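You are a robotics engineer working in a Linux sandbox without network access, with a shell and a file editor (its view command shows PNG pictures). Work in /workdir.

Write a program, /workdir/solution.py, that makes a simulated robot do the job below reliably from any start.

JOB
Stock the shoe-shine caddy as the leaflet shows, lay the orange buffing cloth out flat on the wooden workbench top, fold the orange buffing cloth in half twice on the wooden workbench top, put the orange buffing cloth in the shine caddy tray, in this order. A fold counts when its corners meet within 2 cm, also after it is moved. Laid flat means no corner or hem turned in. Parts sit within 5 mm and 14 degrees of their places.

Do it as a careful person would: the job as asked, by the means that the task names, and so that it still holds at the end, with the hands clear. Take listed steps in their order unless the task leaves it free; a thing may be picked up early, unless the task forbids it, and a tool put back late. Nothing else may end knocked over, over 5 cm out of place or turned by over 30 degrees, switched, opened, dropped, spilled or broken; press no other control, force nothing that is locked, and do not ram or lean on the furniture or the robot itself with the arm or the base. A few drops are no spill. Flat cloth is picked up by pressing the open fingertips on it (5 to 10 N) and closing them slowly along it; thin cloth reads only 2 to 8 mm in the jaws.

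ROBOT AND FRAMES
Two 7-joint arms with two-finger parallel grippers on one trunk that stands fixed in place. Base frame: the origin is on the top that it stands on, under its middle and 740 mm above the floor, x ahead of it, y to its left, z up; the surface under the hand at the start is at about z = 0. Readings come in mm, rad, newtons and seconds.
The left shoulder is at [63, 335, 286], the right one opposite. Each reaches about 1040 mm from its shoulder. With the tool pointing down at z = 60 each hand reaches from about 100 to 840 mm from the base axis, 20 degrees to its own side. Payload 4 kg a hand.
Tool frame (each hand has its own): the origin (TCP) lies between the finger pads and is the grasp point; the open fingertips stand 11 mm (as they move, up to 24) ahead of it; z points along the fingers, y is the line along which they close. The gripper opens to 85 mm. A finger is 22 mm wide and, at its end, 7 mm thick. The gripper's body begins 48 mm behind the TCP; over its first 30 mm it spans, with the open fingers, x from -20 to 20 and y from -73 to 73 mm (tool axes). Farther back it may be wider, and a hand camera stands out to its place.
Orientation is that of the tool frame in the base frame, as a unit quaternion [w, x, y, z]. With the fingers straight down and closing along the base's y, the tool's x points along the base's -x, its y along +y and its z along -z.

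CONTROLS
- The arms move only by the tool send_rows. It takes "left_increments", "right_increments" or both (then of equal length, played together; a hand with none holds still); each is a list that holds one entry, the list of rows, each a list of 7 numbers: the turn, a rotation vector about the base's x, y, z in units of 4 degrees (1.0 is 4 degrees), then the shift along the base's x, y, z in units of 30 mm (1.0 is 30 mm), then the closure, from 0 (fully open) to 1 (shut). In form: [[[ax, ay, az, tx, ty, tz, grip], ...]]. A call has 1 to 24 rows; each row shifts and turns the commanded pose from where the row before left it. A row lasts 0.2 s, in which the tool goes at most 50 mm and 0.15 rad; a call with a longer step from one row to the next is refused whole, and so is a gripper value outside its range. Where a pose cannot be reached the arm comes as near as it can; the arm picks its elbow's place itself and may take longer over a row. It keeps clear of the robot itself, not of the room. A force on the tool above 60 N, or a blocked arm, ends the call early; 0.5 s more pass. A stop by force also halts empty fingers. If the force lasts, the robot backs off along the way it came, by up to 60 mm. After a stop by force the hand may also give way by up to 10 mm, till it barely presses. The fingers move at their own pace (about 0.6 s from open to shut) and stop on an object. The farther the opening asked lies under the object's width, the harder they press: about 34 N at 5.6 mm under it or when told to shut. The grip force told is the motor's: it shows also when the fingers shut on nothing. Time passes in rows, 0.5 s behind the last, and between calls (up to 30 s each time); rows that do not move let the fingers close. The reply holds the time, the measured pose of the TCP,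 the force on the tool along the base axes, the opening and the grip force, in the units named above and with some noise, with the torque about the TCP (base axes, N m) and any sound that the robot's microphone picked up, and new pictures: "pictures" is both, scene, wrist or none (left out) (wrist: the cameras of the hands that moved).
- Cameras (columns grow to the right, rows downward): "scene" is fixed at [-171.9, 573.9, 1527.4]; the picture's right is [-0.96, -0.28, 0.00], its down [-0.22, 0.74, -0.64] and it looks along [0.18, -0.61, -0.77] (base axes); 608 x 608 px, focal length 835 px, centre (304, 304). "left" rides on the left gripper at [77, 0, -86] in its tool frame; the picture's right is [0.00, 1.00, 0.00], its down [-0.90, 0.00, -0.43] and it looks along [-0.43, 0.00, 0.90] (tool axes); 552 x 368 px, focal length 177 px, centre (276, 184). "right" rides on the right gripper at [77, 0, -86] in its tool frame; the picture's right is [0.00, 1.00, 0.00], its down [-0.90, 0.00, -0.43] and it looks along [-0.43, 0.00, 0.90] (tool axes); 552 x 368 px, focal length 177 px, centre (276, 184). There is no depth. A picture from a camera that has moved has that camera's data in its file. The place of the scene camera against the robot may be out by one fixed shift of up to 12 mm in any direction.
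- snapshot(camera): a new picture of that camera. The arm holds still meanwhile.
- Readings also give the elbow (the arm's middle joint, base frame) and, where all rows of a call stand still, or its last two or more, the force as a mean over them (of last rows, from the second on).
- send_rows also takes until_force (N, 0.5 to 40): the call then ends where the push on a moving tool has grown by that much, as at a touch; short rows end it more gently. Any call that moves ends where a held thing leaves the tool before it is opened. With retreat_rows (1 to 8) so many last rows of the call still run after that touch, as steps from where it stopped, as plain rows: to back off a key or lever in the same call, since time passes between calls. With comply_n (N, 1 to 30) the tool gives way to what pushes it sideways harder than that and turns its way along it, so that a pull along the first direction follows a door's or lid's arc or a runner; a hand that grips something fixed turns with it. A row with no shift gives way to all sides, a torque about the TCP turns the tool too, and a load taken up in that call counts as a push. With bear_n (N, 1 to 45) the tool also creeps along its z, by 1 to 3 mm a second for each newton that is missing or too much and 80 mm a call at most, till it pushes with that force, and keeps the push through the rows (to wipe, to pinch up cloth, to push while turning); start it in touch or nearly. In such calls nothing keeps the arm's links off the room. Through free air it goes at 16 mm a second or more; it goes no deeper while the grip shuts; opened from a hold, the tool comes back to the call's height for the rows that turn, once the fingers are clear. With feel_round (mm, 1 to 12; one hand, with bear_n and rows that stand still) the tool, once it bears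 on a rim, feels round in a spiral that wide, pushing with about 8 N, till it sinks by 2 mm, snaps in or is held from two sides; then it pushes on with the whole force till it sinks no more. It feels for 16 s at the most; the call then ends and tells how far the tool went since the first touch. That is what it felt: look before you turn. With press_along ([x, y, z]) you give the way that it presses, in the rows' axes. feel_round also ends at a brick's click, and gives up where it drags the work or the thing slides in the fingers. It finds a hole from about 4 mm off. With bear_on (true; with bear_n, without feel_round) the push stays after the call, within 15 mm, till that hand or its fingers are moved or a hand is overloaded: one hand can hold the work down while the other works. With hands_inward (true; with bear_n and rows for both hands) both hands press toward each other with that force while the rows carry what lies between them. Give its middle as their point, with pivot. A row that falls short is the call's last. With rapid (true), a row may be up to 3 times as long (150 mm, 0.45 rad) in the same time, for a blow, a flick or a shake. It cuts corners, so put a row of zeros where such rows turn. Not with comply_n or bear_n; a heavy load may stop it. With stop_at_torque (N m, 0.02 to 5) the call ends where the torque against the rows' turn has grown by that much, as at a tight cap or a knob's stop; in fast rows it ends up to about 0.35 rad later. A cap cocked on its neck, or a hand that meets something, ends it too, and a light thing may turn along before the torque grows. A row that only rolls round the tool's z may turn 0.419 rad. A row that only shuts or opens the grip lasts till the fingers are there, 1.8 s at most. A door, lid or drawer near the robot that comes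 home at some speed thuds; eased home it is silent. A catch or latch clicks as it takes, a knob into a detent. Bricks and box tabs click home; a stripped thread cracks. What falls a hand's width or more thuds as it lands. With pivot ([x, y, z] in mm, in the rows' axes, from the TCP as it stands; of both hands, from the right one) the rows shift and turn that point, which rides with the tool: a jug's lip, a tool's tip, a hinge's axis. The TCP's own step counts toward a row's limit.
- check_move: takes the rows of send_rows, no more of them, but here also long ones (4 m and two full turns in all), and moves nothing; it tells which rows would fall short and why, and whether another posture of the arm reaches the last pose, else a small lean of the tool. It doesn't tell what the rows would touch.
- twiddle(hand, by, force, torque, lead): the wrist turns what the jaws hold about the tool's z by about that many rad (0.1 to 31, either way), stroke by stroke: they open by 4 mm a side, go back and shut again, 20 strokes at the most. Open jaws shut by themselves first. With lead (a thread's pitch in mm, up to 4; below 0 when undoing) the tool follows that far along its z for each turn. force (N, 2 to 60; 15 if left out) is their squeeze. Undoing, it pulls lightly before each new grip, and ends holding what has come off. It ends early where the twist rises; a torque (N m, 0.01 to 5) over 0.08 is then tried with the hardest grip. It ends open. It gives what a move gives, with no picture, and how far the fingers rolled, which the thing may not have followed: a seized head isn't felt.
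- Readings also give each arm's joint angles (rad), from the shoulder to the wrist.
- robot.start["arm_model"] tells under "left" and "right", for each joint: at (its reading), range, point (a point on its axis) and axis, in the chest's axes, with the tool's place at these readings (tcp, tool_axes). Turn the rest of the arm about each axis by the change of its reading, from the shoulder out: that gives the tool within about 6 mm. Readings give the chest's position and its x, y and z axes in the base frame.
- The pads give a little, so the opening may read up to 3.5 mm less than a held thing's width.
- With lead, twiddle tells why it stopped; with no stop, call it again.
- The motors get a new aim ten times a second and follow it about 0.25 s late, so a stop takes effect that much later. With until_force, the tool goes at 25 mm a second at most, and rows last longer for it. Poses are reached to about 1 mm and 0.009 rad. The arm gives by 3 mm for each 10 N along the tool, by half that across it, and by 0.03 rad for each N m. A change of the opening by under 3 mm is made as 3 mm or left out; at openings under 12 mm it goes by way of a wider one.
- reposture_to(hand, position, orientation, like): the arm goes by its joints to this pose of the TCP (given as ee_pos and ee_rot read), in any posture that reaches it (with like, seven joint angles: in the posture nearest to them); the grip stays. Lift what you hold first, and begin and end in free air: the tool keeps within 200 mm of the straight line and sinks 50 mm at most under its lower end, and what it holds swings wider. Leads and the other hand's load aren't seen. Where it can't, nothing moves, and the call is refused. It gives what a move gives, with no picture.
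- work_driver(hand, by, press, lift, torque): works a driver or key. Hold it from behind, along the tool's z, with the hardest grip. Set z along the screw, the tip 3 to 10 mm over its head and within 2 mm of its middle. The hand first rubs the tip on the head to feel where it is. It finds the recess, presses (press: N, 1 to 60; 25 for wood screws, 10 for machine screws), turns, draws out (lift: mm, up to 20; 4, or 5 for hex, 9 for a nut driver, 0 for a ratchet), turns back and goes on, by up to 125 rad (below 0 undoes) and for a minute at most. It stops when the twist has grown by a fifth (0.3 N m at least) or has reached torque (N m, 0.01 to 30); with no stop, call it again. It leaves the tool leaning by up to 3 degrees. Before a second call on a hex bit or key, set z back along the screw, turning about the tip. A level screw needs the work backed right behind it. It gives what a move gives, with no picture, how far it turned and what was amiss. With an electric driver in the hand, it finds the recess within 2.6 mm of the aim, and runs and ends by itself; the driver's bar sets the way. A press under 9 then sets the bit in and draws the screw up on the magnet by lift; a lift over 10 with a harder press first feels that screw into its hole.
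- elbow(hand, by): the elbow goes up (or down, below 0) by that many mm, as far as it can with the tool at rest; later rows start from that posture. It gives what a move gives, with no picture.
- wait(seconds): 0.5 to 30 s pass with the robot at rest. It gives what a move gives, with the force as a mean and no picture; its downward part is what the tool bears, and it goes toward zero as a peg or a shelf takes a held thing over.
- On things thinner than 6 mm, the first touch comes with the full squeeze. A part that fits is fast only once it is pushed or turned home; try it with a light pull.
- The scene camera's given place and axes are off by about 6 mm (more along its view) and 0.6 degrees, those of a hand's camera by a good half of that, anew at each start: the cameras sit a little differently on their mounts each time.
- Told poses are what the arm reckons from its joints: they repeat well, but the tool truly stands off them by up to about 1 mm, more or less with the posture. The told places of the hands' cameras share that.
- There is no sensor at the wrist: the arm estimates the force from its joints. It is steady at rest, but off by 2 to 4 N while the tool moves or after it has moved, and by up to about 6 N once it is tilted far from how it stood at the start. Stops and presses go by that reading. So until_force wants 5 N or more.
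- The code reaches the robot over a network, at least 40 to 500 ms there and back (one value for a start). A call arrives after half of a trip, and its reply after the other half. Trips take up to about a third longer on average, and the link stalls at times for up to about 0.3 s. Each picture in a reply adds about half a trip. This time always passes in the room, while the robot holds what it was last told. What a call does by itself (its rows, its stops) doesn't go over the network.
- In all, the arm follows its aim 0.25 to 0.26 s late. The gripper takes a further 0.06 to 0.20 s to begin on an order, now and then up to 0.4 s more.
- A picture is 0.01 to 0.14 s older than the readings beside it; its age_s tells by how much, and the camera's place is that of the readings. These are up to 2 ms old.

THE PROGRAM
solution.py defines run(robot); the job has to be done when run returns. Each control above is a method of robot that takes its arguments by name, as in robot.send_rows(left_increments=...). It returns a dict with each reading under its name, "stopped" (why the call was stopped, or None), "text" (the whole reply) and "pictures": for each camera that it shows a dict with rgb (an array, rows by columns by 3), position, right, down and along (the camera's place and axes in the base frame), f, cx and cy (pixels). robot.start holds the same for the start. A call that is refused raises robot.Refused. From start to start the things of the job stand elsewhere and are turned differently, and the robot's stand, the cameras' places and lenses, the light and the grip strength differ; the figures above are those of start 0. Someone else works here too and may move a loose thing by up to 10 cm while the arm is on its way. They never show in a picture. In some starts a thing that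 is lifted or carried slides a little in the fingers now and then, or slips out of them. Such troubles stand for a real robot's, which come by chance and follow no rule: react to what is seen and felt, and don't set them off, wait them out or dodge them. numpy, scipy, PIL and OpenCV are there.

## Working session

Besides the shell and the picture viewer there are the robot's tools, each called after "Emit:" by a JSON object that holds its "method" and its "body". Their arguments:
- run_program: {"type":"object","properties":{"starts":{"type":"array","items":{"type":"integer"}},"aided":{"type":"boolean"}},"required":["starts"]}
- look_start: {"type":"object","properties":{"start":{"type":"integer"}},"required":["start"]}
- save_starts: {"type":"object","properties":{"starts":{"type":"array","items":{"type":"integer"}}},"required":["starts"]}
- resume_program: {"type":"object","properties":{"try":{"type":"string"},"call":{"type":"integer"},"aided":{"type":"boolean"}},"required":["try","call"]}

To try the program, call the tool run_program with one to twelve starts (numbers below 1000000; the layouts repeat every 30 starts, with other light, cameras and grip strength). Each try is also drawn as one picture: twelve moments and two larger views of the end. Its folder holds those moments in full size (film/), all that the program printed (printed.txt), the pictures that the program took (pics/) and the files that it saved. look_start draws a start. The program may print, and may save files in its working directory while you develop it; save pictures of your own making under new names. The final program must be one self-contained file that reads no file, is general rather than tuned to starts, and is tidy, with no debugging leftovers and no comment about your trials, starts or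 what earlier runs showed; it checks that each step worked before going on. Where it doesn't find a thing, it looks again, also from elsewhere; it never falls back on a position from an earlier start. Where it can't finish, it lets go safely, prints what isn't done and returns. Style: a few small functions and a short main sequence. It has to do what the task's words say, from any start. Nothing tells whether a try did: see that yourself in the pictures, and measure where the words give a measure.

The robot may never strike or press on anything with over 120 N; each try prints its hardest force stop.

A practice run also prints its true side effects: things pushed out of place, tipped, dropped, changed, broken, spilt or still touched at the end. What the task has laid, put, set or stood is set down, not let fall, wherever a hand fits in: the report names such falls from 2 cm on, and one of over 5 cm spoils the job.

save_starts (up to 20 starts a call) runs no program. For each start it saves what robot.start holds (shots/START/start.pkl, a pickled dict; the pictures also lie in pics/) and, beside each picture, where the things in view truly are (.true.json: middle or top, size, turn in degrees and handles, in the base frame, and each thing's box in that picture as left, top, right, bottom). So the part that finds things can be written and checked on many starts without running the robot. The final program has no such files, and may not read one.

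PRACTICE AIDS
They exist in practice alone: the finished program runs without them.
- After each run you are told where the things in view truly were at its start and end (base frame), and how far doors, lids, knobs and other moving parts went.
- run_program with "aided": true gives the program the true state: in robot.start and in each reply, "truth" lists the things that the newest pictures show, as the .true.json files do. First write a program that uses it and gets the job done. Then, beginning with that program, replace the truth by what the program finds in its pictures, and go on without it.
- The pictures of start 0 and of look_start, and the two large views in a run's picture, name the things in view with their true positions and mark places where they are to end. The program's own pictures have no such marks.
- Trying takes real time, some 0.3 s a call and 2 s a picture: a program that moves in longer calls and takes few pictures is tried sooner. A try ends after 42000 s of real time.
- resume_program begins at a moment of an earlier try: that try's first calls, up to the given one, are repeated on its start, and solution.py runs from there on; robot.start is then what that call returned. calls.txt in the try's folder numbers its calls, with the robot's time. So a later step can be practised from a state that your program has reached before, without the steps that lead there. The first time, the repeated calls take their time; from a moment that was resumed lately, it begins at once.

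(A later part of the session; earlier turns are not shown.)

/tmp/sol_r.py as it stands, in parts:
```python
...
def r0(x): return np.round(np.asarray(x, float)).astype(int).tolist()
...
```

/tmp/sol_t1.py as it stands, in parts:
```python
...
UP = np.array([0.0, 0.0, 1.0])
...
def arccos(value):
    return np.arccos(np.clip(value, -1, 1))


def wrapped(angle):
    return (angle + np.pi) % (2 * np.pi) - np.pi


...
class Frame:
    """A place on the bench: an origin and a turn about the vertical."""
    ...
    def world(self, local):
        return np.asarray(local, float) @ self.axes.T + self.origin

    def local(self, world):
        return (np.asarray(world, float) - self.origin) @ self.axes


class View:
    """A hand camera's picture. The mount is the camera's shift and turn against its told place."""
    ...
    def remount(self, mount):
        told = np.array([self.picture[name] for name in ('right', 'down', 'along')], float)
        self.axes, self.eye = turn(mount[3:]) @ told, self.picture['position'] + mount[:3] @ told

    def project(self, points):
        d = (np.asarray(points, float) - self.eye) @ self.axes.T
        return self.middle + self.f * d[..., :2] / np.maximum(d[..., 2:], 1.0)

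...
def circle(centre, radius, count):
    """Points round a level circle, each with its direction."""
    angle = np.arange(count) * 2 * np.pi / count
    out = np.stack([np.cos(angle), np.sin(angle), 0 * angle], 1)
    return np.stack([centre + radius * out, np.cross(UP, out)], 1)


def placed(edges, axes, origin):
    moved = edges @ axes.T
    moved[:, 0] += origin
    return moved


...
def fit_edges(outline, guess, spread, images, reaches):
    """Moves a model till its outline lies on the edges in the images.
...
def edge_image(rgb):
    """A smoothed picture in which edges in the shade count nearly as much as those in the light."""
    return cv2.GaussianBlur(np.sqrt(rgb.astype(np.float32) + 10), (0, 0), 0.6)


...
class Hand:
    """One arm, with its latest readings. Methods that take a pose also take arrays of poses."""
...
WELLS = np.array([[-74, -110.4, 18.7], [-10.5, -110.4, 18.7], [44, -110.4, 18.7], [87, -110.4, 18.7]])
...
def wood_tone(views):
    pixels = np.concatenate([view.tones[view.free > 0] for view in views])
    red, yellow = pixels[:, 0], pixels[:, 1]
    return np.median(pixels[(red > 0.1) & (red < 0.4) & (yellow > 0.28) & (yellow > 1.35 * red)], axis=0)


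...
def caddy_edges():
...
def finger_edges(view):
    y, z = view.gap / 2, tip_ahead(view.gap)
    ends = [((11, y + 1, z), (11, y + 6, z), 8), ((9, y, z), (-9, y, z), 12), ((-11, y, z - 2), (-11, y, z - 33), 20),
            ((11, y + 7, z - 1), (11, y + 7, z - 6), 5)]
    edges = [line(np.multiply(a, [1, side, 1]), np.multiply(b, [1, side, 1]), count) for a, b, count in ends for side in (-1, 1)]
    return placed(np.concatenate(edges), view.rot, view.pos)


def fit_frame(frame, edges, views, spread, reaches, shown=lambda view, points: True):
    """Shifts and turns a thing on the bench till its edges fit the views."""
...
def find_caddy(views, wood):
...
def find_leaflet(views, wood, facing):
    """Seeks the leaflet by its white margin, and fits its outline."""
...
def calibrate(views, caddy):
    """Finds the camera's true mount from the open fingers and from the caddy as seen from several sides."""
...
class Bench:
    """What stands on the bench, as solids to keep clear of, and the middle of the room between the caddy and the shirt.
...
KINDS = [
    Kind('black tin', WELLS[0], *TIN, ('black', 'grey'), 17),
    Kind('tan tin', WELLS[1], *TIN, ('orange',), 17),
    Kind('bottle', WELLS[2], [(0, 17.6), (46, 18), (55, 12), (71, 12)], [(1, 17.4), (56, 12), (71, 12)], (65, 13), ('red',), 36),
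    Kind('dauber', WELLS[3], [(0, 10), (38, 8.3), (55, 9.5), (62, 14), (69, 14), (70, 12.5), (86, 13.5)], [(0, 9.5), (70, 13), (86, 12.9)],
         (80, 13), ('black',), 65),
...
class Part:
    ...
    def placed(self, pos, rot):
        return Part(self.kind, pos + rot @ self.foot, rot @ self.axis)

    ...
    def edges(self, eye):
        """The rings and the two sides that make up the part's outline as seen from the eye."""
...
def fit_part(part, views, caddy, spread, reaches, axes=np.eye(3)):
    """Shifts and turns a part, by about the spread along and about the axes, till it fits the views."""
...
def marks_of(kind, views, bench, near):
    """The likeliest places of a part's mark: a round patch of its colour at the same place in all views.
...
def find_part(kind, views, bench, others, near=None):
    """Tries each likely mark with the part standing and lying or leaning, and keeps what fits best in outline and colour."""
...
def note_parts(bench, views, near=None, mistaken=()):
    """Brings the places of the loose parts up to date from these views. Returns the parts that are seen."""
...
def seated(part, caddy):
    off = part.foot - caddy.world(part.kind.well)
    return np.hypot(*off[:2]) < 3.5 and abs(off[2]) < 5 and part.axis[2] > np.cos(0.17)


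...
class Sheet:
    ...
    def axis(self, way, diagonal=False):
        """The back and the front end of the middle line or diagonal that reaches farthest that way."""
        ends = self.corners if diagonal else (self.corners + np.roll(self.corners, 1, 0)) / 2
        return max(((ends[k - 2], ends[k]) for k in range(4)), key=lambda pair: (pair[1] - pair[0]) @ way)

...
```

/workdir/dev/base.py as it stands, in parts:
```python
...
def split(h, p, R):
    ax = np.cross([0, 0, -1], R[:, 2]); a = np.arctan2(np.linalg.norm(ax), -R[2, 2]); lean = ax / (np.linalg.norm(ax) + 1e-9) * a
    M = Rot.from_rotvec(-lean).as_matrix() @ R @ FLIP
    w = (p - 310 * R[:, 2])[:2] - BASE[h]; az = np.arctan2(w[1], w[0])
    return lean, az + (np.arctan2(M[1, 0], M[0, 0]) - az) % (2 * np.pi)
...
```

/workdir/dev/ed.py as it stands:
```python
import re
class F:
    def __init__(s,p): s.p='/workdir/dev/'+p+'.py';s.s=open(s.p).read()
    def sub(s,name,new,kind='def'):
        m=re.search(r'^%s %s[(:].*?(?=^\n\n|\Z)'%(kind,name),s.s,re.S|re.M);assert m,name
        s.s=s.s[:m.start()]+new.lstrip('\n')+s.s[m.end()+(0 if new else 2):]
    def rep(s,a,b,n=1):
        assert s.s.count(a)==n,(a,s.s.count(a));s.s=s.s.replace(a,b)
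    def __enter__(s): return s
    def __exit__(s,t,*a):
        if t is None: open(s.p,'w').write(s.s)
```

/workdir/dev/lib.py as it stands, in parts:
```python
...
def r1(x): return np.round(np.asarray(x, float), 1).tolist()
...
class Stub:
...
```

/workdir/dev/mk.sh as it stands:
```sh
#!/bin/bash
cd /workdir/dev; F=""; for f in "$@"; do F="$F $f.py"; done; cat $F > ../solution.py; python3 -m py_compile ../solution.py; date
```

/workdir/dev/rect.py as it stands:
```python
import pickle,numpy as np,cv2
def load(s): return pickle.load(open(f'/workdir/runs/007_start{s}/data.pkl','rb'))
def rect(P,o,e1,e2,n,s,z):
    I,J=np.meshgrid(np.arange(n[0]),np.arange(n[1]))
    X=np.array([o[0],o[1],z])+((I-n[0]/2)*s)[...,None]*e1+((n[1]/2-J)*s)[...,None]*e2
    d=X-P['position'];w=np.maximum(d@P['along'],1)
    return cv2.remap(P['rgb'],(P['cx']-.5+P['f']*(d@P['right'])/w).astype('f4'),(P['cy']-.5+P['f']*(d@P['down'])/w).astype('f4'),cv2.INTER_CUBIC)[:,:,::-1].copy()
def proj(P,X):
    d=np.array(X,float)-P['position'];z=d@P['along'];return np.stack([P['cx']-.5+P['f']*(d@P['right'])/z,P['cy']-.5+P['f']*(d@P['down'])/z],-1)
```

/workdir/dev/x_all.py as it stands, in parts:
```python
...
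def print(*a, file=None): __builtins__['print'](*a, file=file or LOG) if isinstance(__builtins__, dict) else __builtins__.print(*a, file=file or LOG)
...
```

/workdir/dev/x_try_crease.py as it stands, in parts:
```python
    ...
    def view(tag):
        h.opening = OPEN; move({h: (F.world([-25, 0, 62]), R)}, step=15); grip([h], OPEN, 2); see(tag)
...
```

View /workdir/runs/072_start98/film.png

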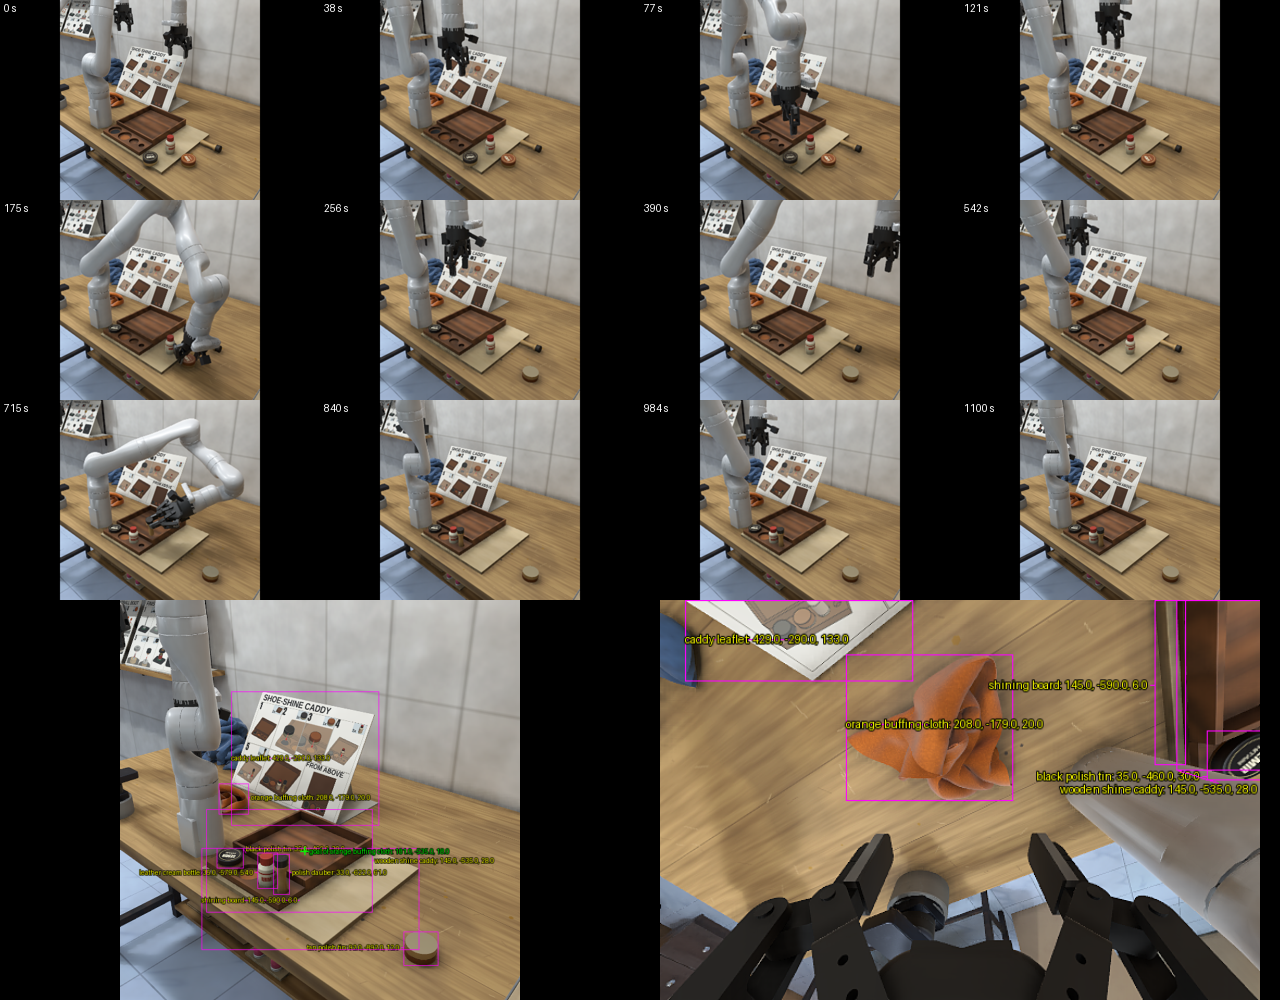

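```bash
cd /workdir/dev; cat > rp.py <<'EOF'
# views of an un-aided run with the calibrated mount
from lib import *
def views_of(run,n):
    d=f'/workdir/runs/{run}_start{n}'
    files=sorted([f for f in glob.glob(d+'/pics/*_right.json') if '/000_' not in f],key=lambda f:int(f.split('/')[-1].split('_')[0]))
    class L:
        mount=np.zeros(6)
        def __len__(s): return len(files)
        def __call__(s,k,gap=85):
            f=files[k-1]; p={a:np.array(v) if isinstance(v,list) else v for a,v in json.load(open(f)).items()}; p['rgb']=cv2.imread(f[:-4]+'png')[:,:,::-1].copy()
            rot=np.array([p['right'],p['down'],p['along']]).T@np.array([[0,1,0],[-.903,0,-.43],[-.43,0,.903]]); pos=p['position']-rot@[77,0,-86]
            return View(p,pos,rot,gap,s.mount)
    return L()
def surveyed(run,n):
    V=views_of(run,n); hands=[Hand(Stub(n%30),s) for s in ('left','right')]
    for k in range(3,7):
        views=[V(i+1) for i in range(k)]; wood=wood_tone(views); caddy=find_caddy(views,wood); leaflet=caddy and find_leaflet(views,wood,caddy.yaw)
        if leaflet: break
    V.mount,caddy,q=calibrate([V(k+1+i) for i in range(4)],caddy); views=[V(i+1) for i in range(k)]; V.q=q; V.first=k+5
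    return V,hands,Bench(hands,views,wood,caddy,find_leaflet(views,wood,caddy.yaw) or leaflet)
def fr(F): return F and (r1(F.origin[:2]),r1(np.degrees(wrapped(F.yaw))))
def grid(ims,cols,out):
    ims=ims+[ims[0]*0]*(-len(ims)%cols); cv2.imwrite(out,np.vstack([np.hstack(ims[i:i+cols]) for i in range(0,len(ims),cols)]))
def drawn(v,pts=None):
    im=v.picture['rgb'][:,:,::-1].copy()
    for p in v.project(pts) if pts is not None else []: cv2.circle(im,tuple(int(x) for x in p.round()),0,(0,255,0),-1)
    return im
EOF
cat > a96.py <<'EOF'
from rp import *
V,hands,b=surveyed('072',89); print(fr(b.caddy),V.q,V.mount.round(3),V.first)
old=b.caddy; ims=[]
for k in (15,24,35,40,106,116,127,137,144,155,165,197,204,215,260,269,274):
    views=[V(k),V(k+1)]
    c,q=fit_frame(old,caddy_edges(),views,8,(6,5,4,3,2,2)); print(k,fr(c),round(q,2),end=' ')
    if q<0.3 or np.linalg.norm(c.world(WELLS)-old.world(WELLS),axis=1).max()>1.6:
        f=find_caddy(views,b.wood); c2,q=fit_frame(f or c,caddy_edges(),[V(k+2+i) for i in range(4)],4,(5,4,3,2,2,1.5)); print('found',fr(f),'->',fr(c2),round(q,2),end=''); old=c2
    print()
    if k in (15,24,106): ims+=[drawn(v,old.world(caddy_edges()[:,0])) for v in views+[V(k+3)]]
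grid(ims,3,'/tmp/a.png')
EOF
python3 a96.py
```

```text
([410.4, -558.1], -44.9) 0.8520019870504619 [ 4.730e-01 -3.596e+00 -4.996e+00  2.000e-03  8.000e-03 -2.000e-03] 8
15 ([414.2, -559.5], -45.7) 0.75 found ([414.2, -559.5], -45.7) -> ([413.8, -559.7], -45.7) 0.78
24 ([410.3, -545.9], -50.0) 0.75 found ([410.3, -545.8], -50.0) -> ([410.2, -545.8], -50.0) 0.8
35 ([410.3, -545.6], -50.0) 0.74 
40 ([410.3, -545.5], -50.1) 0.74 
106 ([415.2, -546.1], -51.3) 0.7 found ([415.2, -546.1], -51.3) -> ([414.8, -546.1], -51.3) 0.72
116 ([419.2, -545.6], -52.1) 0.7 found ([419.2, -545.6], -52.1) -> ([419.1, -545.8], -52.1) 0.72
127 ([419.4, -545.6], -52.1) 0.7 
137 ([419.2, -546.3], -52.0) 0.69 
144 ([419.2, -546.2], -52.0) 0.71 
155 ([419.2, -546.3], -52.0) 0.69 
165 ([419.5, -548.7], -51.4) 0.69 found ([419.5, -548.7], -51.4) -> ([419.2, -548.7], -51.4) 0.71
197 ([419.3, -548.4], -51.4) 0.69 
204 ([419.3, -548.6], -51.4) 0.68 
215 ([419.3, -548.5], -51.4) 0.7 
260 ([419.4, -548.5], -51.4) 0.68 
269 ([419.4, -548.6], -51.4) 0.7 
274 ([443.5, -547.7], -53.5) 0.66 found ([484.3, -512.0], 134.0) -> ([484.8, -513.2], 133.6) 0.21
```

View /tmp/a.png

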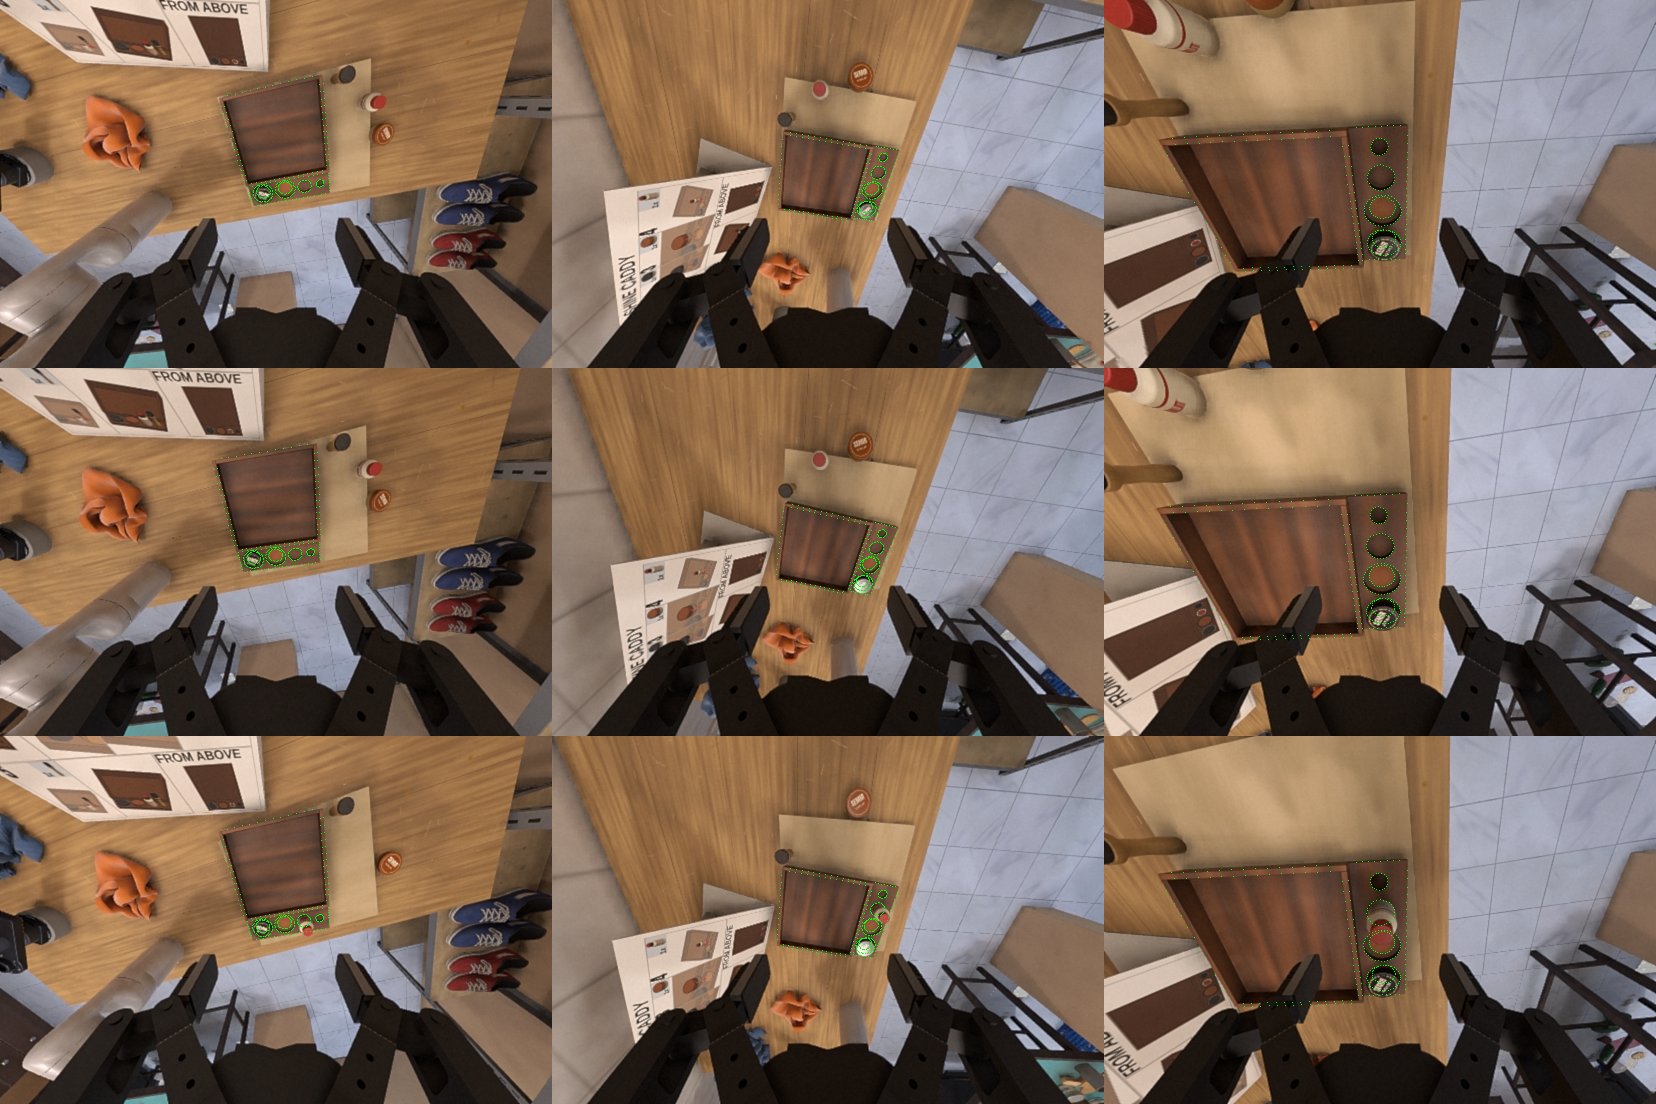

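```bash
cd /workdir/dev; cat > a97.py <<'EOF'
from rp import *
V,hands,b=surveyed('072',89); ims=[]
def pr(p): return p and (r1(b.caddy.local(p.foot)),r1(np.degrees(arccos(p.axis[2]))),seated(p,b.caddy))
for k,c,kind,at in ((21,(413.8,-559.7,-45.7),0,None),(30,(410.2,-545.8,-50),0,None),(32,(410.2,-545.8,-50),1,(582,-745,28)),(37,(410.2,-545.8,-50),1,(582,-750,26)),(42,(410.2,-545.8,-50),1,(583,-756,24)),(112,(414.8,-546.1,-51.3),2,None),(132,(419.1,-545.8,-52.1),3,(610,-571,90)),(271,(419.3,-548.5,-51.4),0,None)):
    b.caddy=Frame(c[0],c[1],np.radians(c[2])); K=KINDS[kind]; m=np.array(at,float) if at else b.caddy.world(K.well)+UP*K.mark[0]
    views=[V(k),V(k+1)]; print(k,K.name,'looked at',r0(views[0].pos),[(r0(p),round(float(s),2)) for p,s in marks_of(K,views,b,m)])
    p=find_part(K,views,b,[],m); print('   ',pr(p), p and fit_part(p,views,b.caddy,[1e-3]*6,(2,2,1.5))[1])
    for v in views+[V(k+2)]:
        x,y=v.project(m); ims.append(cv2.resize(cv2.getRectSubPix(drawn(v),(100,100),(float(x),float(y))),None,fx=2.6,fy=2.6,interpolation=cv2.INTER_CUBIC))
        if p:
            for q in (v.project(p.edges(v.eye)[:,0])-[x,y]+50)*2.6: cv2.circle(ims[-1],tuple(int(a) for a in q),1,(0,255,0),-1)
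grid(ims,6,'/tmp/a.png')
for k in range(20,280): 
    v=V(k)
    if v.pos[2]<150 or abs(v.pos[2]-165)<2: print(k,r0(v.pos),end='; ')
EOF
python3 a97.py
```

```text
21 black tin looked at [280, -586, 166] [([283, -584, 36], 0.93), ([133, -590, 18], 0.4), ([283, -716, 42], 0.26), ([298, -731, 36], 0.25), ([169, -623, 18], 0.23)]
    ([-72.2, -111.1, 19.6], 2.2, np.True_) 0.9738679179996547
30 black tin looked at [276, -564, 165] [([278, -557, 36], 0.94), ([128, -581, 18], 0.39), ([275, -707, 36], 0.38), ([221, -653, 36], 0.24)]
    ([-75.9, -108.9, 19.1], 1.0, np.True_) 0.9807521308336903
32 tan tin looked at [568, -751, 165] [([582, -748, 30], 0.69), ([528, -598, 48], 0.5), ([462, -661, 42], 0.37), ([432, -667, 36], 0.37), ([633, -598, 18], 0.2)]
    ([259.2, 2.9, 8.2], 17.4, np.False_) 0.9743312852826532
37 tan tin looked at [582, -746, 166] [([582, -753, 18], 0.63), ([465, -651, 36], 0.41), ([531, -603, 54], 0.39), ([438, -669, 30], 0.32), ([630, -603, 18], 0.22)]
    ([272.6, -2.5, 1.1], 1.4, np.False_) 0.9759841954722658
42 tan tin looked at [583, -749, 166] [([583, -756, 24], 0.63), ([466, -657, 42], 0.4), ([433, -666, 36], 0.34), ([523, -609, 54], 0.31), ([625, -609, 24], 0.21)]
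    ([272.9, -2.5, 1.8], 1.9, np.False_) 0.9676632037137017
112 bottle looked at [354, -652, 165] [([356, -649, 84], 0.91), ([332, -661, 36], 0.49), ([368, -628, 36], 0.47)]
    ([45.4, -111.6, 18.0], 0.3, np.True_) 0.8334731904779572
132 dauber looked at [506, -692, 260] [([622, -529, 36], 0.5), ([460, -664, 18], 0.28), ([484, -649, 18], 0.26), ([592, -559, 18], 0.2), ([616, -424, 102], 0.18)]
    ([104.5, 97.6, 21.4], 76.4, np.False_) 0.5585333778181696
271 black tin looked at [283, -562, 164] [([287, -557, 36], 0.96), ([137, -590, 18], 0.39), ([281, -710, 36], 0.36), ([362, -650, 42], 0.31), ([224, -656, 36], 0.25)]
    ([-75.2, -109.0, 18.7], 1.3, np.True_) 0.9811573577436737
21 [280, -586, 166]; 22 [280, -585, 164]; 23 [278, -607, 134]; 30 [276, -564, 165]; 31 [276, -563, 165]; 32 [568, -751, 165]; 33 [567, -751, 165]; 34 [569, -742, 128]; 37 [582, -746, 166]; 38 [582, -745, 164]; 39 [586, -738, 105]; 42 [583, -749, 166]; 43 [581, -748, 164]; 44 [317, -610, 164]; 45 [317, -610, 166]; 52 [195, -274, 165]; 53 [194, -274, 165]; 54 [316, -610, 165]; 55 [316, -609, 166]; 62 [231, -252, 166]; 63 [230, -252, 165]; 64 [317, -610, 166]; 65 [317, -610, 165]; 81 [178, -240, 165]; 82 [177, -240, 165]; 83 [316, -610, 165]; 84 [317, -609, 166]; 94 [576, -755, 165]; 95 [575, -755, 165]; 102 [610, -655, 164]; 103 [609, -654, 165]; 104 [613, -666, 138]; 105 [352, -652, 95]; 112 [354, -652, 165]; 113 [354, -650, 166]; 114 [357, -654, 148]; 115 [355, -651, 95]; 122 [357, -650, 165]; 123 [357, -649, 167]; 124 [357, -650, 165]; 125 [356, -649, 165]; 126 [363, -671, 143]; 133 [357, -648, 165]; 134 [357, -648, 165]; 135 [356, -652, 141]; 136 [357, -649, 96]; 139 [357, -650, 165]; 140 [357, -649, 164]; 141 [356, -649, 165]; 142 [356, -648, 166]; 143 [366, -671, 142]; 150 [359, -649, 165];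 151 [359, -649, 165]; 152 [356, -650, 164]; 153 [356, -649, 166]; 154 [361, -652, 145]; 161 [360, -654, 164]; 162 [360, -654, 166]; 163 [361, -654, 141]; 164 [358, -651, 95]; 171 [358, -653, 165]; 172 [358, -653, 165]; 173 [358, -652, 165]; 174 [358, -653, 165]; 178 [309, -642, 165]; 179 [309, -641, 165]; 180 [358, -653, 165]; 181 [359, -653, 165]; 194 [321, -655, 165]; 195 [321, -655, 165]; 196 [352, -657, 144]; 199 [600, -568, 166]; 200 [600, -568, 165]; 201 [385, -687, 165]; 202 [385, -686, 165]; 210 [315, -617, 165]; 211 [314, -616, 165]; 212 [384, -686, 165]; 213 [384, -686, 165]; 214 [348, -649, 149]; 221 [317, -619, 165]; 222 [317, -618, 164]; 223 [385, -687, 165]; 224 [385, -686, 165]; 228 [602, -564, 164]; 229 [602, -563, 165]; 230 [385, -686, 165]; 231 [385, -686, 165]; 235 [601, -389, 164]; 237 [386, -687, 165]; 238 [385, -686, 165]; 242 [591, -396, 164]; 244 [385, -687, 165]; 245 [385, -686, 165]; 257 [285, -543, 164]; 258 [284, -543, 166]; 259 [287, -601, 122]; 266 [283, -555, 165]; 267 [283, -554, 165]; 268 [271, -569, 127]; 271 [283, -562, 164]; 272 [283, -562, 166]; 273 [272, -553, 138]; 
```

View /tmp/a.png

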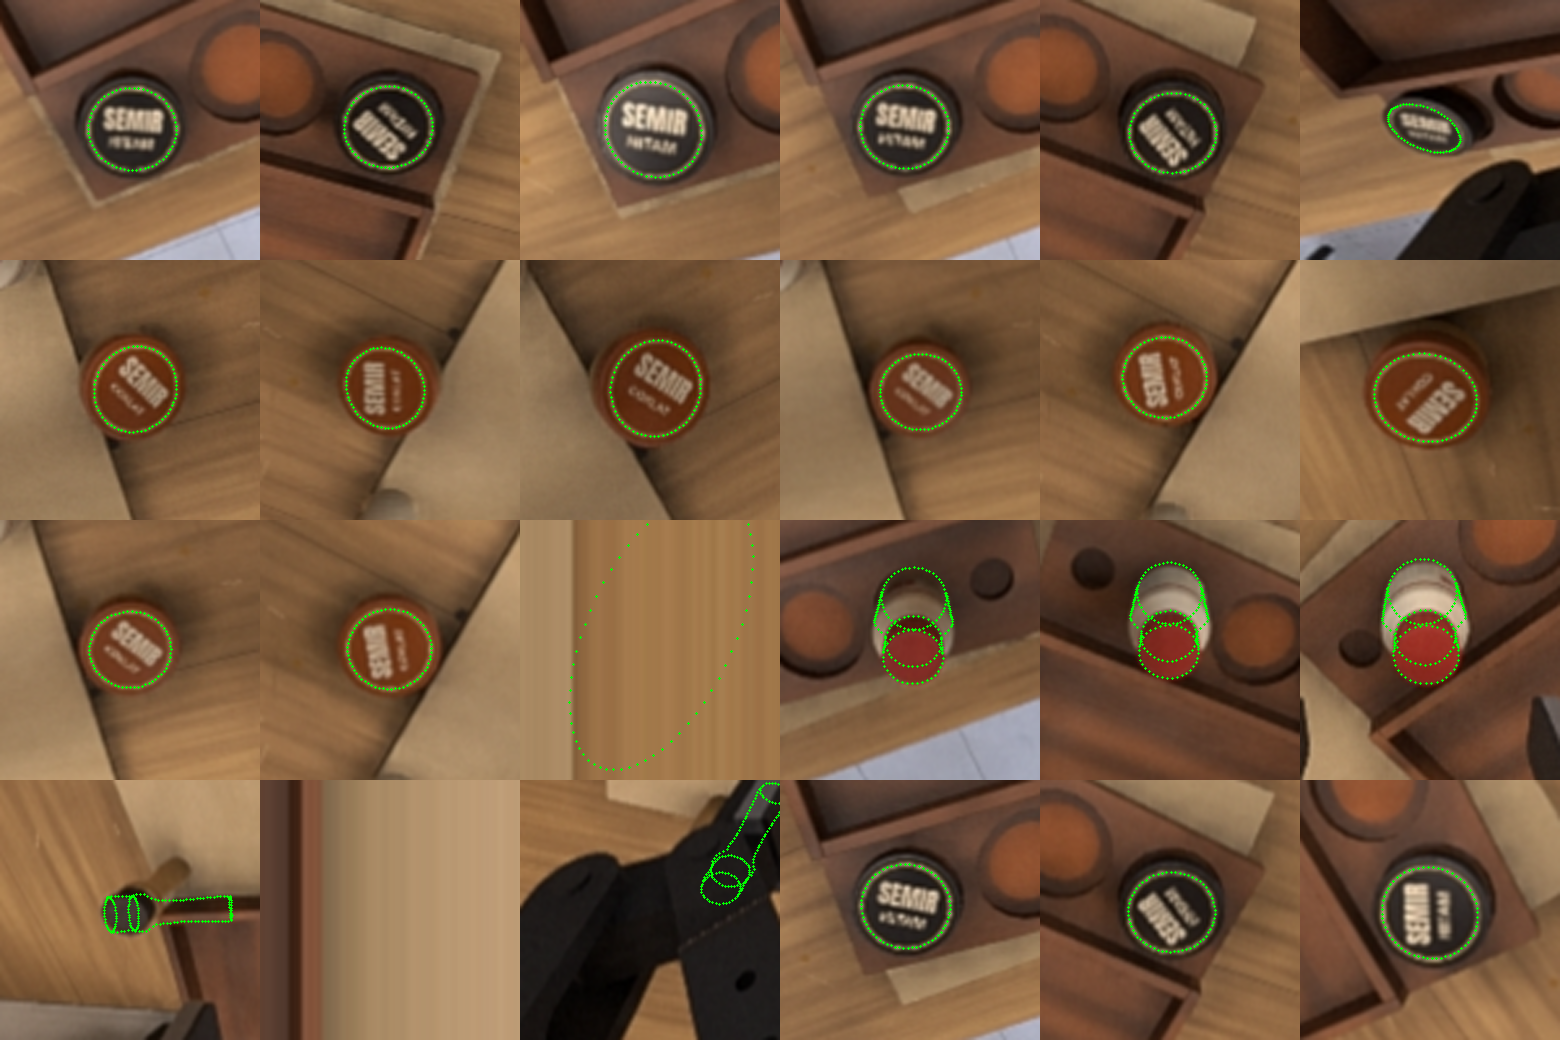

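```bash
cd /workdir; ls shots | tr '\n' ' '; ls runs/072_start89 runs/072_start89/pics | head -14; cat runs/072_start89/pics/000_right.json; cat runs/072_start89/pics/001_right.json
```

```text
0 1 11 12 13 14 15 16 17 18 19 2 20 21 22 23 24 25 26 27 28 29 3 4 40 5 6 7 8 9 runs/072_start89:
calls.txt
film
film.png
pics
printed.txt
solution.py

runs/072_start89/pics:
000_left.json
000_left.png
000_right.json
000_right.png
000_scene.json
{"position": [300.6, -486.9, 404.6], "right": [-0.0035, 1.0, -0.0008], "down": [0.9028, 0.0035, 0.43], "along": [0.43, 0.0007, -0.9028], "f": 176.6, "cx": 276.0, "cy": 184.0, "age_s": 0.039}cat: runs/072_start89/pics/001_right.json: No such file or directory
```

Emit:
{"method": "save_starts", "body": {"starts": [87,88,89,90,91,92,93,94,95,96,97,98]}}

```text
shots/87: start.pkl, pics/000_scene.true.json, pics/000_right.true.json, pics/000_left.true.json
shots/88: start.pkl, pics/000_scene.true.json, pics/000_right.true.json, pics/000_left.true.json
shots/89: start.pkl, pics/000_scene.true.json, pics/000_right.true.json, pics/000_left.true.json
shots/90: start.pkl, pics/000_scene.true.json, pics/000_right.true.json, pics/000_left.true.json
shots/91: start.pkl, pics/000_scene.true.json, pics/000_right.true.json, pics/000_left.true.json
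shots/92: start.pkl, pics/000_scene.true.json, pics/000_right.true.json, pics/000_left.true.json
shots/93: start.pkl, pics/000_scene.true.json, pics/000_right.true.json, pics/000_left.true.json
shots/94: start.pkl, pics/000_scene.true.json, pics/000_right.true.json, pics/000_left.true.json
shots/95: start.pkl, pics/000_scene.true.json, pics/000_right.true.json, pics/000_left.true.json
shots/96: start.pkl, pics/000_scene.true.json, pics/000_right.true.json, pics/000_left.true.json
shots/97: start.pkl, pics/000_scene.true.json, pics/000_right.true.json, pics/000_left.true.json
shots/98: start.pkl, pics/000_scene.true.json, pics/000_right.true.json, pics/000_left.true.json
```

```bash
cd /workdir/dev; python3 - <<'EOF'
from ed import F
with F('rp') as f:
    f.rep("    class L:","""    st=Stub(n); h=Hand(st,'right'); p0=st.start['pictures']['right']; A=np.array([p0[a] for a in ('right','down','along')])@h.rot; off=(p0['position']-h.pos)@h.rot
    class L:""")
    f.rep("@np.array([[0,1,0],[-.903,0,-.43],[-.43,0,.903]]); pos=p['position']-rot@[77,0,-86]","@A; pos=p['position']-rot@off")
    f.rep("Stub(n%30)","Stub(n)")
EOF
cat > a98.py <<'EOF'
from rp import *
for n in range(87,99):
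    st=Stub(n); h=Hand(st,'right'); p0=st.start['pictures']['right']
    V,hands,b=surveyed('072',n); print(n,r1((p0['position']-h.pos)@h.rot),p0['f'],fr(b.caddy),round(V.q,2),r1(V.mount[:3]),r1(1000*V.mount[3:]),V.first,fr(b.leaflet))
EOF
python3 a98.py
```

```text
87 [76.7, 0.5, -86.4] 176.6 ([145.7, -534.5], -89.9) 0.82 [-2.3, -2.0, 0.9] [2.4, 3.5, -2.7] 8 ([432.4, -344.9], -90.5)
88 [77.1, 0.4, -85.8] 176.6 ([145.1, -534.8], -90.1) 0.84 [-1.3, -4.6, 1.3] [0.6, 0.6, 1.1] 8 ([481.4, -422.9], -108.1)
89 [77.1, 0.8, -86.1] 176.6 ([410.5, -558.0], -44.9) 0.85 [-0.3, -3.5, -4.8] [1.5, 5.3, -3.5] 8 ([518.6, -206.7], -59.2)
90 [76.7, 0.5, -86.0] 176.6 ([144.7, -534.9], -90.1) 0.86 [-0.4, 2.9, -0.2] [1.1, 2.1, 0.2] 8 ([478.6, -377.1], -105.0)
91 [76.7, 0.6, -86.1] 176.6 ([145.1, -534.6], -90.1) 0.87 [-1.8, 0.2, -5.5] [1.3, 1.4, 0.6] 8 ([499.1, -373.9], -94.6)
92 [76.9, 0.6, -86.2] 176.6 ([410.1, -558.4], -45.0) 0.88 [4.6, 0.2, -4.9] [-1.5, -2.7, -0.6] 8 ([513.9, -210.3], -30.1)
93 [76.7, 0.4, -86.1] 176.6 ([145.3, -535.0], -89.9) 0.86 [1.5, 3.1, 1.1] [-4.2, 4.8, 2.4] 8 ([440.8, -396.9], -89.8)
94 [76.8, 0.6, -86.2] 176.6 ([145.3, -535.2], -89.9) 0.84 [-0.9, -0.5, -4.0] [-1.0, -1.4, -1.4] 8 ([485.8, -370.4], -102.0)
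95 [76.5, 0.4, -86.3] 176.6 ([145.6, -534.9], -90.0) 0.78 [1.5, 0.2, 4.5] [1.6, 0.1, 1.4] 8 ([490.0, -363.5], -78.7)
96 [76.7, 0.2, -86.1] 176.6 ([410.0, -557.8], -44.9) 0.87 [-1.2, -0.3, 4.9] [1.2, -3.8, 0.1] 8 ([521.4, -227.2], -41.0)
97 [76.9, 0.3, -86.0] 176.6 ([145.3, -534.0], -89.9) 0.84 [2.2, -0.3, 6.9] [-4.4, 0.1, 1.0] 8 ([456.3, -443.8], -93.4)
98 [76.8, 0.6, -85.9] 176.6 ([144.7, -534.0], -90.2) 0.75 [-1.1, 1.3, 2.8] [-7.7, -2.1, -2.3] 8 ([425.1, -290.4], -90.0)
```

```bash
cd /workdir/dev; cat > a99.py <<'EOF'
from rp import *
n=89; V,hands,b=surveyed('072',n); print('gap',hands[1].gap); V.mount=np.zeros(6)
views=[V(i+1) for i in range(3)]; c0=find_caddy(views,wood_tone(views)); print(fr(c0))
for i,pl in enumerate(((30, -70, 190),(60, -110, 160),(20, -130, 180),(170, -20, 260))): print(r1(V(4+i).pos),r1(c0.world(pl)))
for gap in (83,84,84.5,85,85.3,85.6,86,87):
    V.mount=np.zeros(6); vs=[V(4+i,gap) for i in range(4)]
    m,c,q=calibrate(vs,c0); print(gap,fr(c),round(q,2),r1(m[:3]),r1(1000*m[3:]))
print([r1(b.caddy.local(V(k).pos)) for k in (8,9,10,15,16)])
grid([drawn(V(k)) for k in range(1,8)],3,'/tmp/a.png')
EOF
python3 a99.py
```

```text
gap 85.2
([408.6, -556.5], -44.6)
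[380.4, -627.5, 190.5] [380.8, -627.4, 190.0]
[373.8, -675.9, 160.2] [374.1, -677.0, 160.0]
[331.1, -663.1, 179.8] [331.6, -663.2, 180.0]
[515.1, -689.1, 259.9] [515.6, -690.1, 260.0]
83 ([410.2, -558.0], -44.8) 0.83 [0.8, -3.7, -4.9] [2.2, 8.6, -0.7]
84 ([410.2, -558.0], -44.8) 0.83 [0.6, -4.0, -4.9] [3.3, 7.9, -0.7]
84.5 ([410.3, -558.0], -44.8) 0.84 [0.1, -3.8, -4.8] [2.6, 6.6, -2.0]
85 ([410.5, -558.0], -44.9) 0.85 [-0.3, -3.5, -4.8] [1.5, 5.3, -3.5]
85.3 ([410.5, -558.1], -44.9) 0.85 [-0.3, -3.4, -5.0] [1.0, 5.2, -4.3]
85.6 ([410.5, -558.1], -44.9) 0.86 [-0.4, -3.4, -5.3] [1.1, 5.1, -4.4]
86 ([410.5, -558.1], -44.9) 0.86 [-0.3, -3.6, -5.5] [1.6, 5.2, -4.2]
87 ([410.4, -558.0], -44.9) 0.83 [-0.1, -4.0, -5.6] [2.8, 6.1, -2.5]
[[188.6, 69.0, 319.9], [119.0, -16.3, 319.8], [188.2, -100.9, 319.9], [-1.0, 37.6, 380.0], [118.3, 38.8, 380.8]]
```

```bash
cd /workdir/dev; cat > a99.py <<'EOF'
from rp import *
for n in (89,92,96):
  V,hands,b=surveyed('072',n); print(n,[r1(b.caddy.local(V(k).pos)) for k in (8,9,10,15,16)])
  for p in note_parts(b,[V(8),V(9),V(10)]): print(p.kind.name,r1(p.at(p.kind.mark[0])),r1(p.axis))
  print([r1(V(k).pos) for k in (11,12,13,14)])
n=89; V,hands,b=surveyed('072',n); V.mount=np.zeros(6); views=[V(4+i) for i in range(4)]
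first=views[0]; fingers=finger_edges(first); lit = edge_image(np.max([view.picture['rgb'] for view in views], axis=0))
def fingers_drawn(x):
    first.remount(np.r_[x, 0, 0, 0][:6])
    return [(first.drawn(fingers)[0], np.ones(len(fingers)))]
for guess in product((-4, 4), (-4, 4), (0,)):
    x,q=fit_edges(fingers_drawn, guess, [5, 5, 5], [lit], (6, 4, 3, 2, 2)); print(guess,r1(x),round(q,2))
EOF
python3 a99.py; cat mks.sh x_stock.py x_spy.py | head -120
```

```text
89 [[188.6, 69.0, 319.9], [119.0, -16.3, 319.8], [188.2, -100.9, 319.9], [-1.0, 37.6, 380.0], [118.3, 38.8, 380.8]]
black tin [456.2, -796.9, 34.9] [-0.0, -0.0, 1.0]
tan tin [583.8, -746.9, 28.9] [0.2, -0.2, 1.0]
bottle [612.3, -659.7, 76.1] [-0.0, -0.0, 1.0]
dauber [609.2, -570.5, 91.7] [-0.0, -0.0, 1.0]
[[449.8, -794.2, 164.3], [450.6, -794.5, 163.6], [439.4, -804.9, 118.0], [277.5, -584.1, 83.1]]
92 [[189.9, 70.0, 320.6], [119.5, -15.1, 320.1], [189.4, -99.6, 319.1], [-1.2, 39.5, 380.7], [120.3, 39.9, 380.5]]
black tin [434.3, -764.7, 35.0] [-0.0, -0.0, 1.0]
tan tin [515.6, -690.1, 34.1] [0.0, -0.0, 1.0]
bottle [650.0, -772.5, 18.9] [0.7, -0.7, 0.0]
dauber [684.9, -501.3, 12.9] [0.5, 0.9, 0.1]
[[433.7, -765.5, 164.4], [434.1, -764.7, 164.8], [434.7, -763.1, 111.8], [279.9, -584.3, 83.1]]
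96 [[190.5, 69.5, 320.7], [120.1, -16.0, 319.1], [189.7, -99.7, 320.0], [-0.4, 38.4, 380.0], [119.8, 40.5, 379.4]]
black tin [496.9, -818.0, 30.9] [0.3, -0.3, 0.9]
tan tin [604.6, -719.5, 29.9] [0.2, -0.2, 1.0]
bottle [544.9, -687.1, 77.3] [0.0, -0.0, 1.0]
dauber [648.8, -615.5, 92.4] [-0.0, -0.0, 1.0]
[[496.9, -818.3, 164.5], [496.5, -818.1, 165.1], [496.9, -826.5, 110.1], [274.0, -584.2, 84.8]]
(-4, -4, 0) [-1.3, -4.6, -1.4] 0.64
(-4, 4, 0) [-3.7, -0.6, 3.3] 0.41
(4, -4, 0) [1.4, -3.9, 2.1] 0.36
(4, 4, 0) [4.9, 9.4, 1.6] 0.44
#!/bin/bash
cd /workdir/dev; ./mk.sh p0_head p1_view p2_arm p3_find p4_stock x_spy x_stock
note = note_stock
def run(robot):
    spy = Spy(robot); hands = [Hand(spy, s) for s in ('left', 'right')]; bench = None
    try:
        bench = survey(hands); T = spy.T
        e = lambda F, t: (r1(F.origin[:2] - t['centre'][:2]), r1(np.degrees(wrapped(F.yaw - np.radians(t['yaw'])))))
        if T: log('survey', spy.t, e(bench.caddy, T['wooden shine caddy']), e(bench.leaflet, T['caddy leaflet']), r1(hands[1].mount[:3]))
        for kind in KINDS: stock(hands[1], bench, kind)
        log('done', spy.t)
    except Exception:
        import traceback; log(traceback.format_exc()[-500:])
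    if bench: pickle.dump((DATA, hands[1].mount, bench.wood, [*bench.caddy.origin[:2], bench.caddy.yaw]), open('data.pkl', 'wb'))


# ---- dev only: truth bookkeeping, logging
import pickle, sys
LOG = open('log.txt', 'w', buffering=1); CALLS = open('moves.txt', 'w', buffering=1); SPY = []; DATA = []; LIMIT = [2800]
def log(*a): print(*a, file=LOG); print('#', *a, file=CALLS)
def r0(x): return np.round(np.asarray(x, float)).astype(int).tolist()
def r1(x): return np.round(np.asarray(x, float), 1).tolist()
class Spy:
    def __init__(s, robot):
        s.r = robot; s.start = robot.start; s.Refused = robot.Refused; s.T = {}; s.t = 0; s.n = 0; s.note(robot.start); SPY.append(s)
    def note(s, rep):
        for t in rep.get('truth') or []: s.T[t['name']] = t
        s.t = rep.get('time_s', s.t); s.last = rep
        for l in rep['text'].split('\n'):
            if l and not l.startswith(('time_s', 'left_', 'right_', 'chest', 'taken', 'left joints', 'right joints', 'stops so far', 'hardest press')) and 'changed by as much' not in l and 'every row' not in l:
                log('  !', s.t, l.replace('out of reach, approached as far as the arm can', 'short')[:170])
        return rep
    def __getattr__(s, name):
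        def call(**k):
            try: rep = s.note(getattr(s.r, name)(**k))
            except s.Refused as e: log('  ! refused', name, str(e)[:150]); raise
            if s.t > LIMIT[0]: raise RuntimeError('dev time limit')
            s.n += 1; f = sys._getframe(1); who = []
            while f and len(who) < 2:
                if f.f_code.co_name not in ('send', 'move', 'grip', 'shift', '<listcomp>', '<genexpr>'): who.append(f.f_code.co_name)
                f = f.f_back
            hs = [h for h in ('left', 'right') if (h + '_increments' in k or k.get('hand') == h) and h + '_ee_pos' in rep]
            print(s.n, s.t, '<'.join(who), name[:4], {a: b for a, b in k.items() if np.isscalar(b) and a != 'hand'} or '', 'STOP' if rep.get('stopped') else '',
                  *[f"{h[0]}{r1(rep[h + '_ee_pos'])} F{r0(rep[h + '_contact_force'])} g{rep[h + '_finger_gap']} q{r1(rep[h + '_joint angles'])}" for h in hs], file=CALLS)
            return rep
        return call
TRUE = dict(zip([k.name for k in KINDS], ('black polish tin', 'tan polish tin', 'leather cream bottle', 'polish dauber')))
def part_error(p):
    if p is None: return None
    t = SPY[0].T.get(TRUE[p.kind.name]); c = p.at(p.kind.length / 2); tilt = round(float(np.degrees(arccos(p.axis[2]))))
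    return (p.kind.name[:3], r1(c - t['centre']), tilt, t['tilt']) if t else (p.kind.name[:3], r0(c), tilt)
def note_stock(tag, *a):
    spy = SPY[0]
    if tag in ('parts', 'close', 'near', 'held'):
        log(tag, round(spy.t), *[part_error(p) for p in a[0]], r1(np.multiply(a[2:], 100)) or '')
        DATA.append(dict(tag=tag, t=spy.t, parts=[p and (p.kind.name, p.foot, p.axis) for p in a[0]], T=dict(spy.T), views=[(v.picture, v.pos, v.rot, v.gap) for v in a[1]]))
    elif tag == 'plan': log(' plan', round(spy.t), r0(np.degrees(a[0][:2])), a[0][2], 'take z', r1(a[1][1][:, 2]), 'give z', r1(a[2][1][:, 2]), 'y', r1(a[2][1][:, 1]), 'high', r0(a[3][0][0][2]))
    else: log(' ', tag, round(spy.t), r1(a[0]))
```

```bash
cd /workdir/dev; cat > a99.py <<'EOF'
from rp import *
import time
n=89; V,hands,b=surveyed('072',n); V.mount=np.zeros(6); views=[V(4+i) for i in range(4)]; v3=[V(i+1) for i in range(3)]; caddy=find_caddy(v3,wood_tone(v3))
first=views[0]; fingers=finger_edges(first); lit = edge_image(np.max([view.picture['rgb'] for view in views], axis=0)); edges=caddy_edges()
def fingers_drawn(x):
    first.remount(np.r_[x, 0, 0, 0][:6])
    return [(first.drawn(fingers)[0], np.ones(len(fingers)))]
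def all_drawn(x):
    for view in views: view.remount(x[:6])
    moved = Frame(*x[6:])
    return [view.drawn(placed(edges, moved.axes, moved.origin)) for view in views] + fingers_drawn(x[:6])
ims=[]
for guess in product((-4,0, 4), (-4,0, 4), (0,)):
    s,q0=fit_edges(fingers_drawn, guess, [5, 5, 5], [lit], (6, 4, 3, 2, 2)); t=time.time()
    x, q = fit_edges(all_drawn, [*s, 0, 0, 0, *caddy.origin[:2], caddy.yaw], [3, 3, 3, 0.008, 0.008, 0.008, 6, 6, 0.03],[view.edges for view in views] + [lit], (7, 5, 4, 3, 3, 2, 2, 1.5)); t=time.time()-t
    V.mount=x[:6]; b.caddy=Frame(*x[6:]); p=find_part(KINDS[0],[V(8),V(9),V(10)],b,[])
    print(guess,r1(s),round(q0,2),'->',r1(x[:3]),r1(1000*x[3:6]),round(q,3),fr(b.caddy),r1(p.at(24)),round(t,2))
    im=np.clip(np.max([v.picture['rgb'] for v in views],0)[190:300,170:385,::-1].astype(float)**.6*12,0,255).astype(np.uint8); im=cv2.resize(im,None,fx=2.5,fy=2.5,interpolation=cv2.INTER_CUBIC)
    for p in (fingers_drawn(x[:6])[0][0][:,0]-[170,190]+.5)*2.5: cv2.circle(im,tuple(int(a) for a in p),0,(0,255,0),-1)
    ims.append(im)
grid(ims,3,'/tmp/a.png')
EOF
python3 a99.py
```

```text
(-4, -4, 0) [-1.3, -4.6, -1.4] 0.64 -> [-0.3, -3.5, -4.8] [1.5, 5.3, -3.5] 0.847 ([410.5, -558.0], -44.9) [456.2, -796.9, 34.9] 0.16
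(-4, 0, 0) [-1.3, -3.0, -4.2] 0.71 -> [-0.3, -3.3, -5.0] [0.6, 5.3, -4.1] 0.849 ([410.5, -558.1], -44.9) [456.3, -797.0, 35.4] 0.16
(-4, 4, 0) [-3.7, -0.6, 3.3] 0.41 -> [-0.5, -3.1, -4.7] [0.2, 4.7, -4.3] 0.845 ([410.5, -558.1], -44.9) [456.1, -797.0, 35.2] 0.15
(0, -4, 0) [-1.3, -4.6, -1.4] 0.64 -> [-0.3, -3.5, -4.9] [1.5, 5.3, -3.4] 0.847 ([410.5, -558.0], -44.9) [456.2, -796.9, 34.9] 0.16
(0, 0, 0) [-1.2, -2.9, -4.2] 0.71 -> [-0.3, -3.3, -5.0] [0.6, 5.2, -4.1] 0.849 ([410.5, -558.1], -44.9) [456.3, -797.0, 35.4] 0.08
(0, 4, 0) [-1.2, -2.9, -4.2] 0.7 -> [-0.3, -3.2, -5.0] [0.6, 5.2, -4.2] 0.85 ([410.5, -558.1], -44.9) [456.3, -797.0, 35.5] 0.09
(4, -4, 0) [1.4, -3.9, 2.1] 0.36 -> [-0.2, -3.6, -4.7] [1.7, 5.6, -3.6] 0.846 ([410.5, -558.0], -44.9) [456.1, -796.8, 34.7] 0.08
(4, 0, 0) [2.6, 0.9, 7.2] 0.39 -> [-0.3, -3.1, -4.6] [0.0, 5.2, -4.9] 0.844 ([410.6, -558.1], -45.0) [456.0, -796.9, 34.9] 0.08
(4, 4, 0) [4.9, 9.4, 1.6] 0.44 -> [4.0, 6.7, 1.8] [-10.8, 11.0, 11.4] 0.416 ([407.9, -558.9], -44.6) [449.9, -794.5, 23.5] 0.08
```

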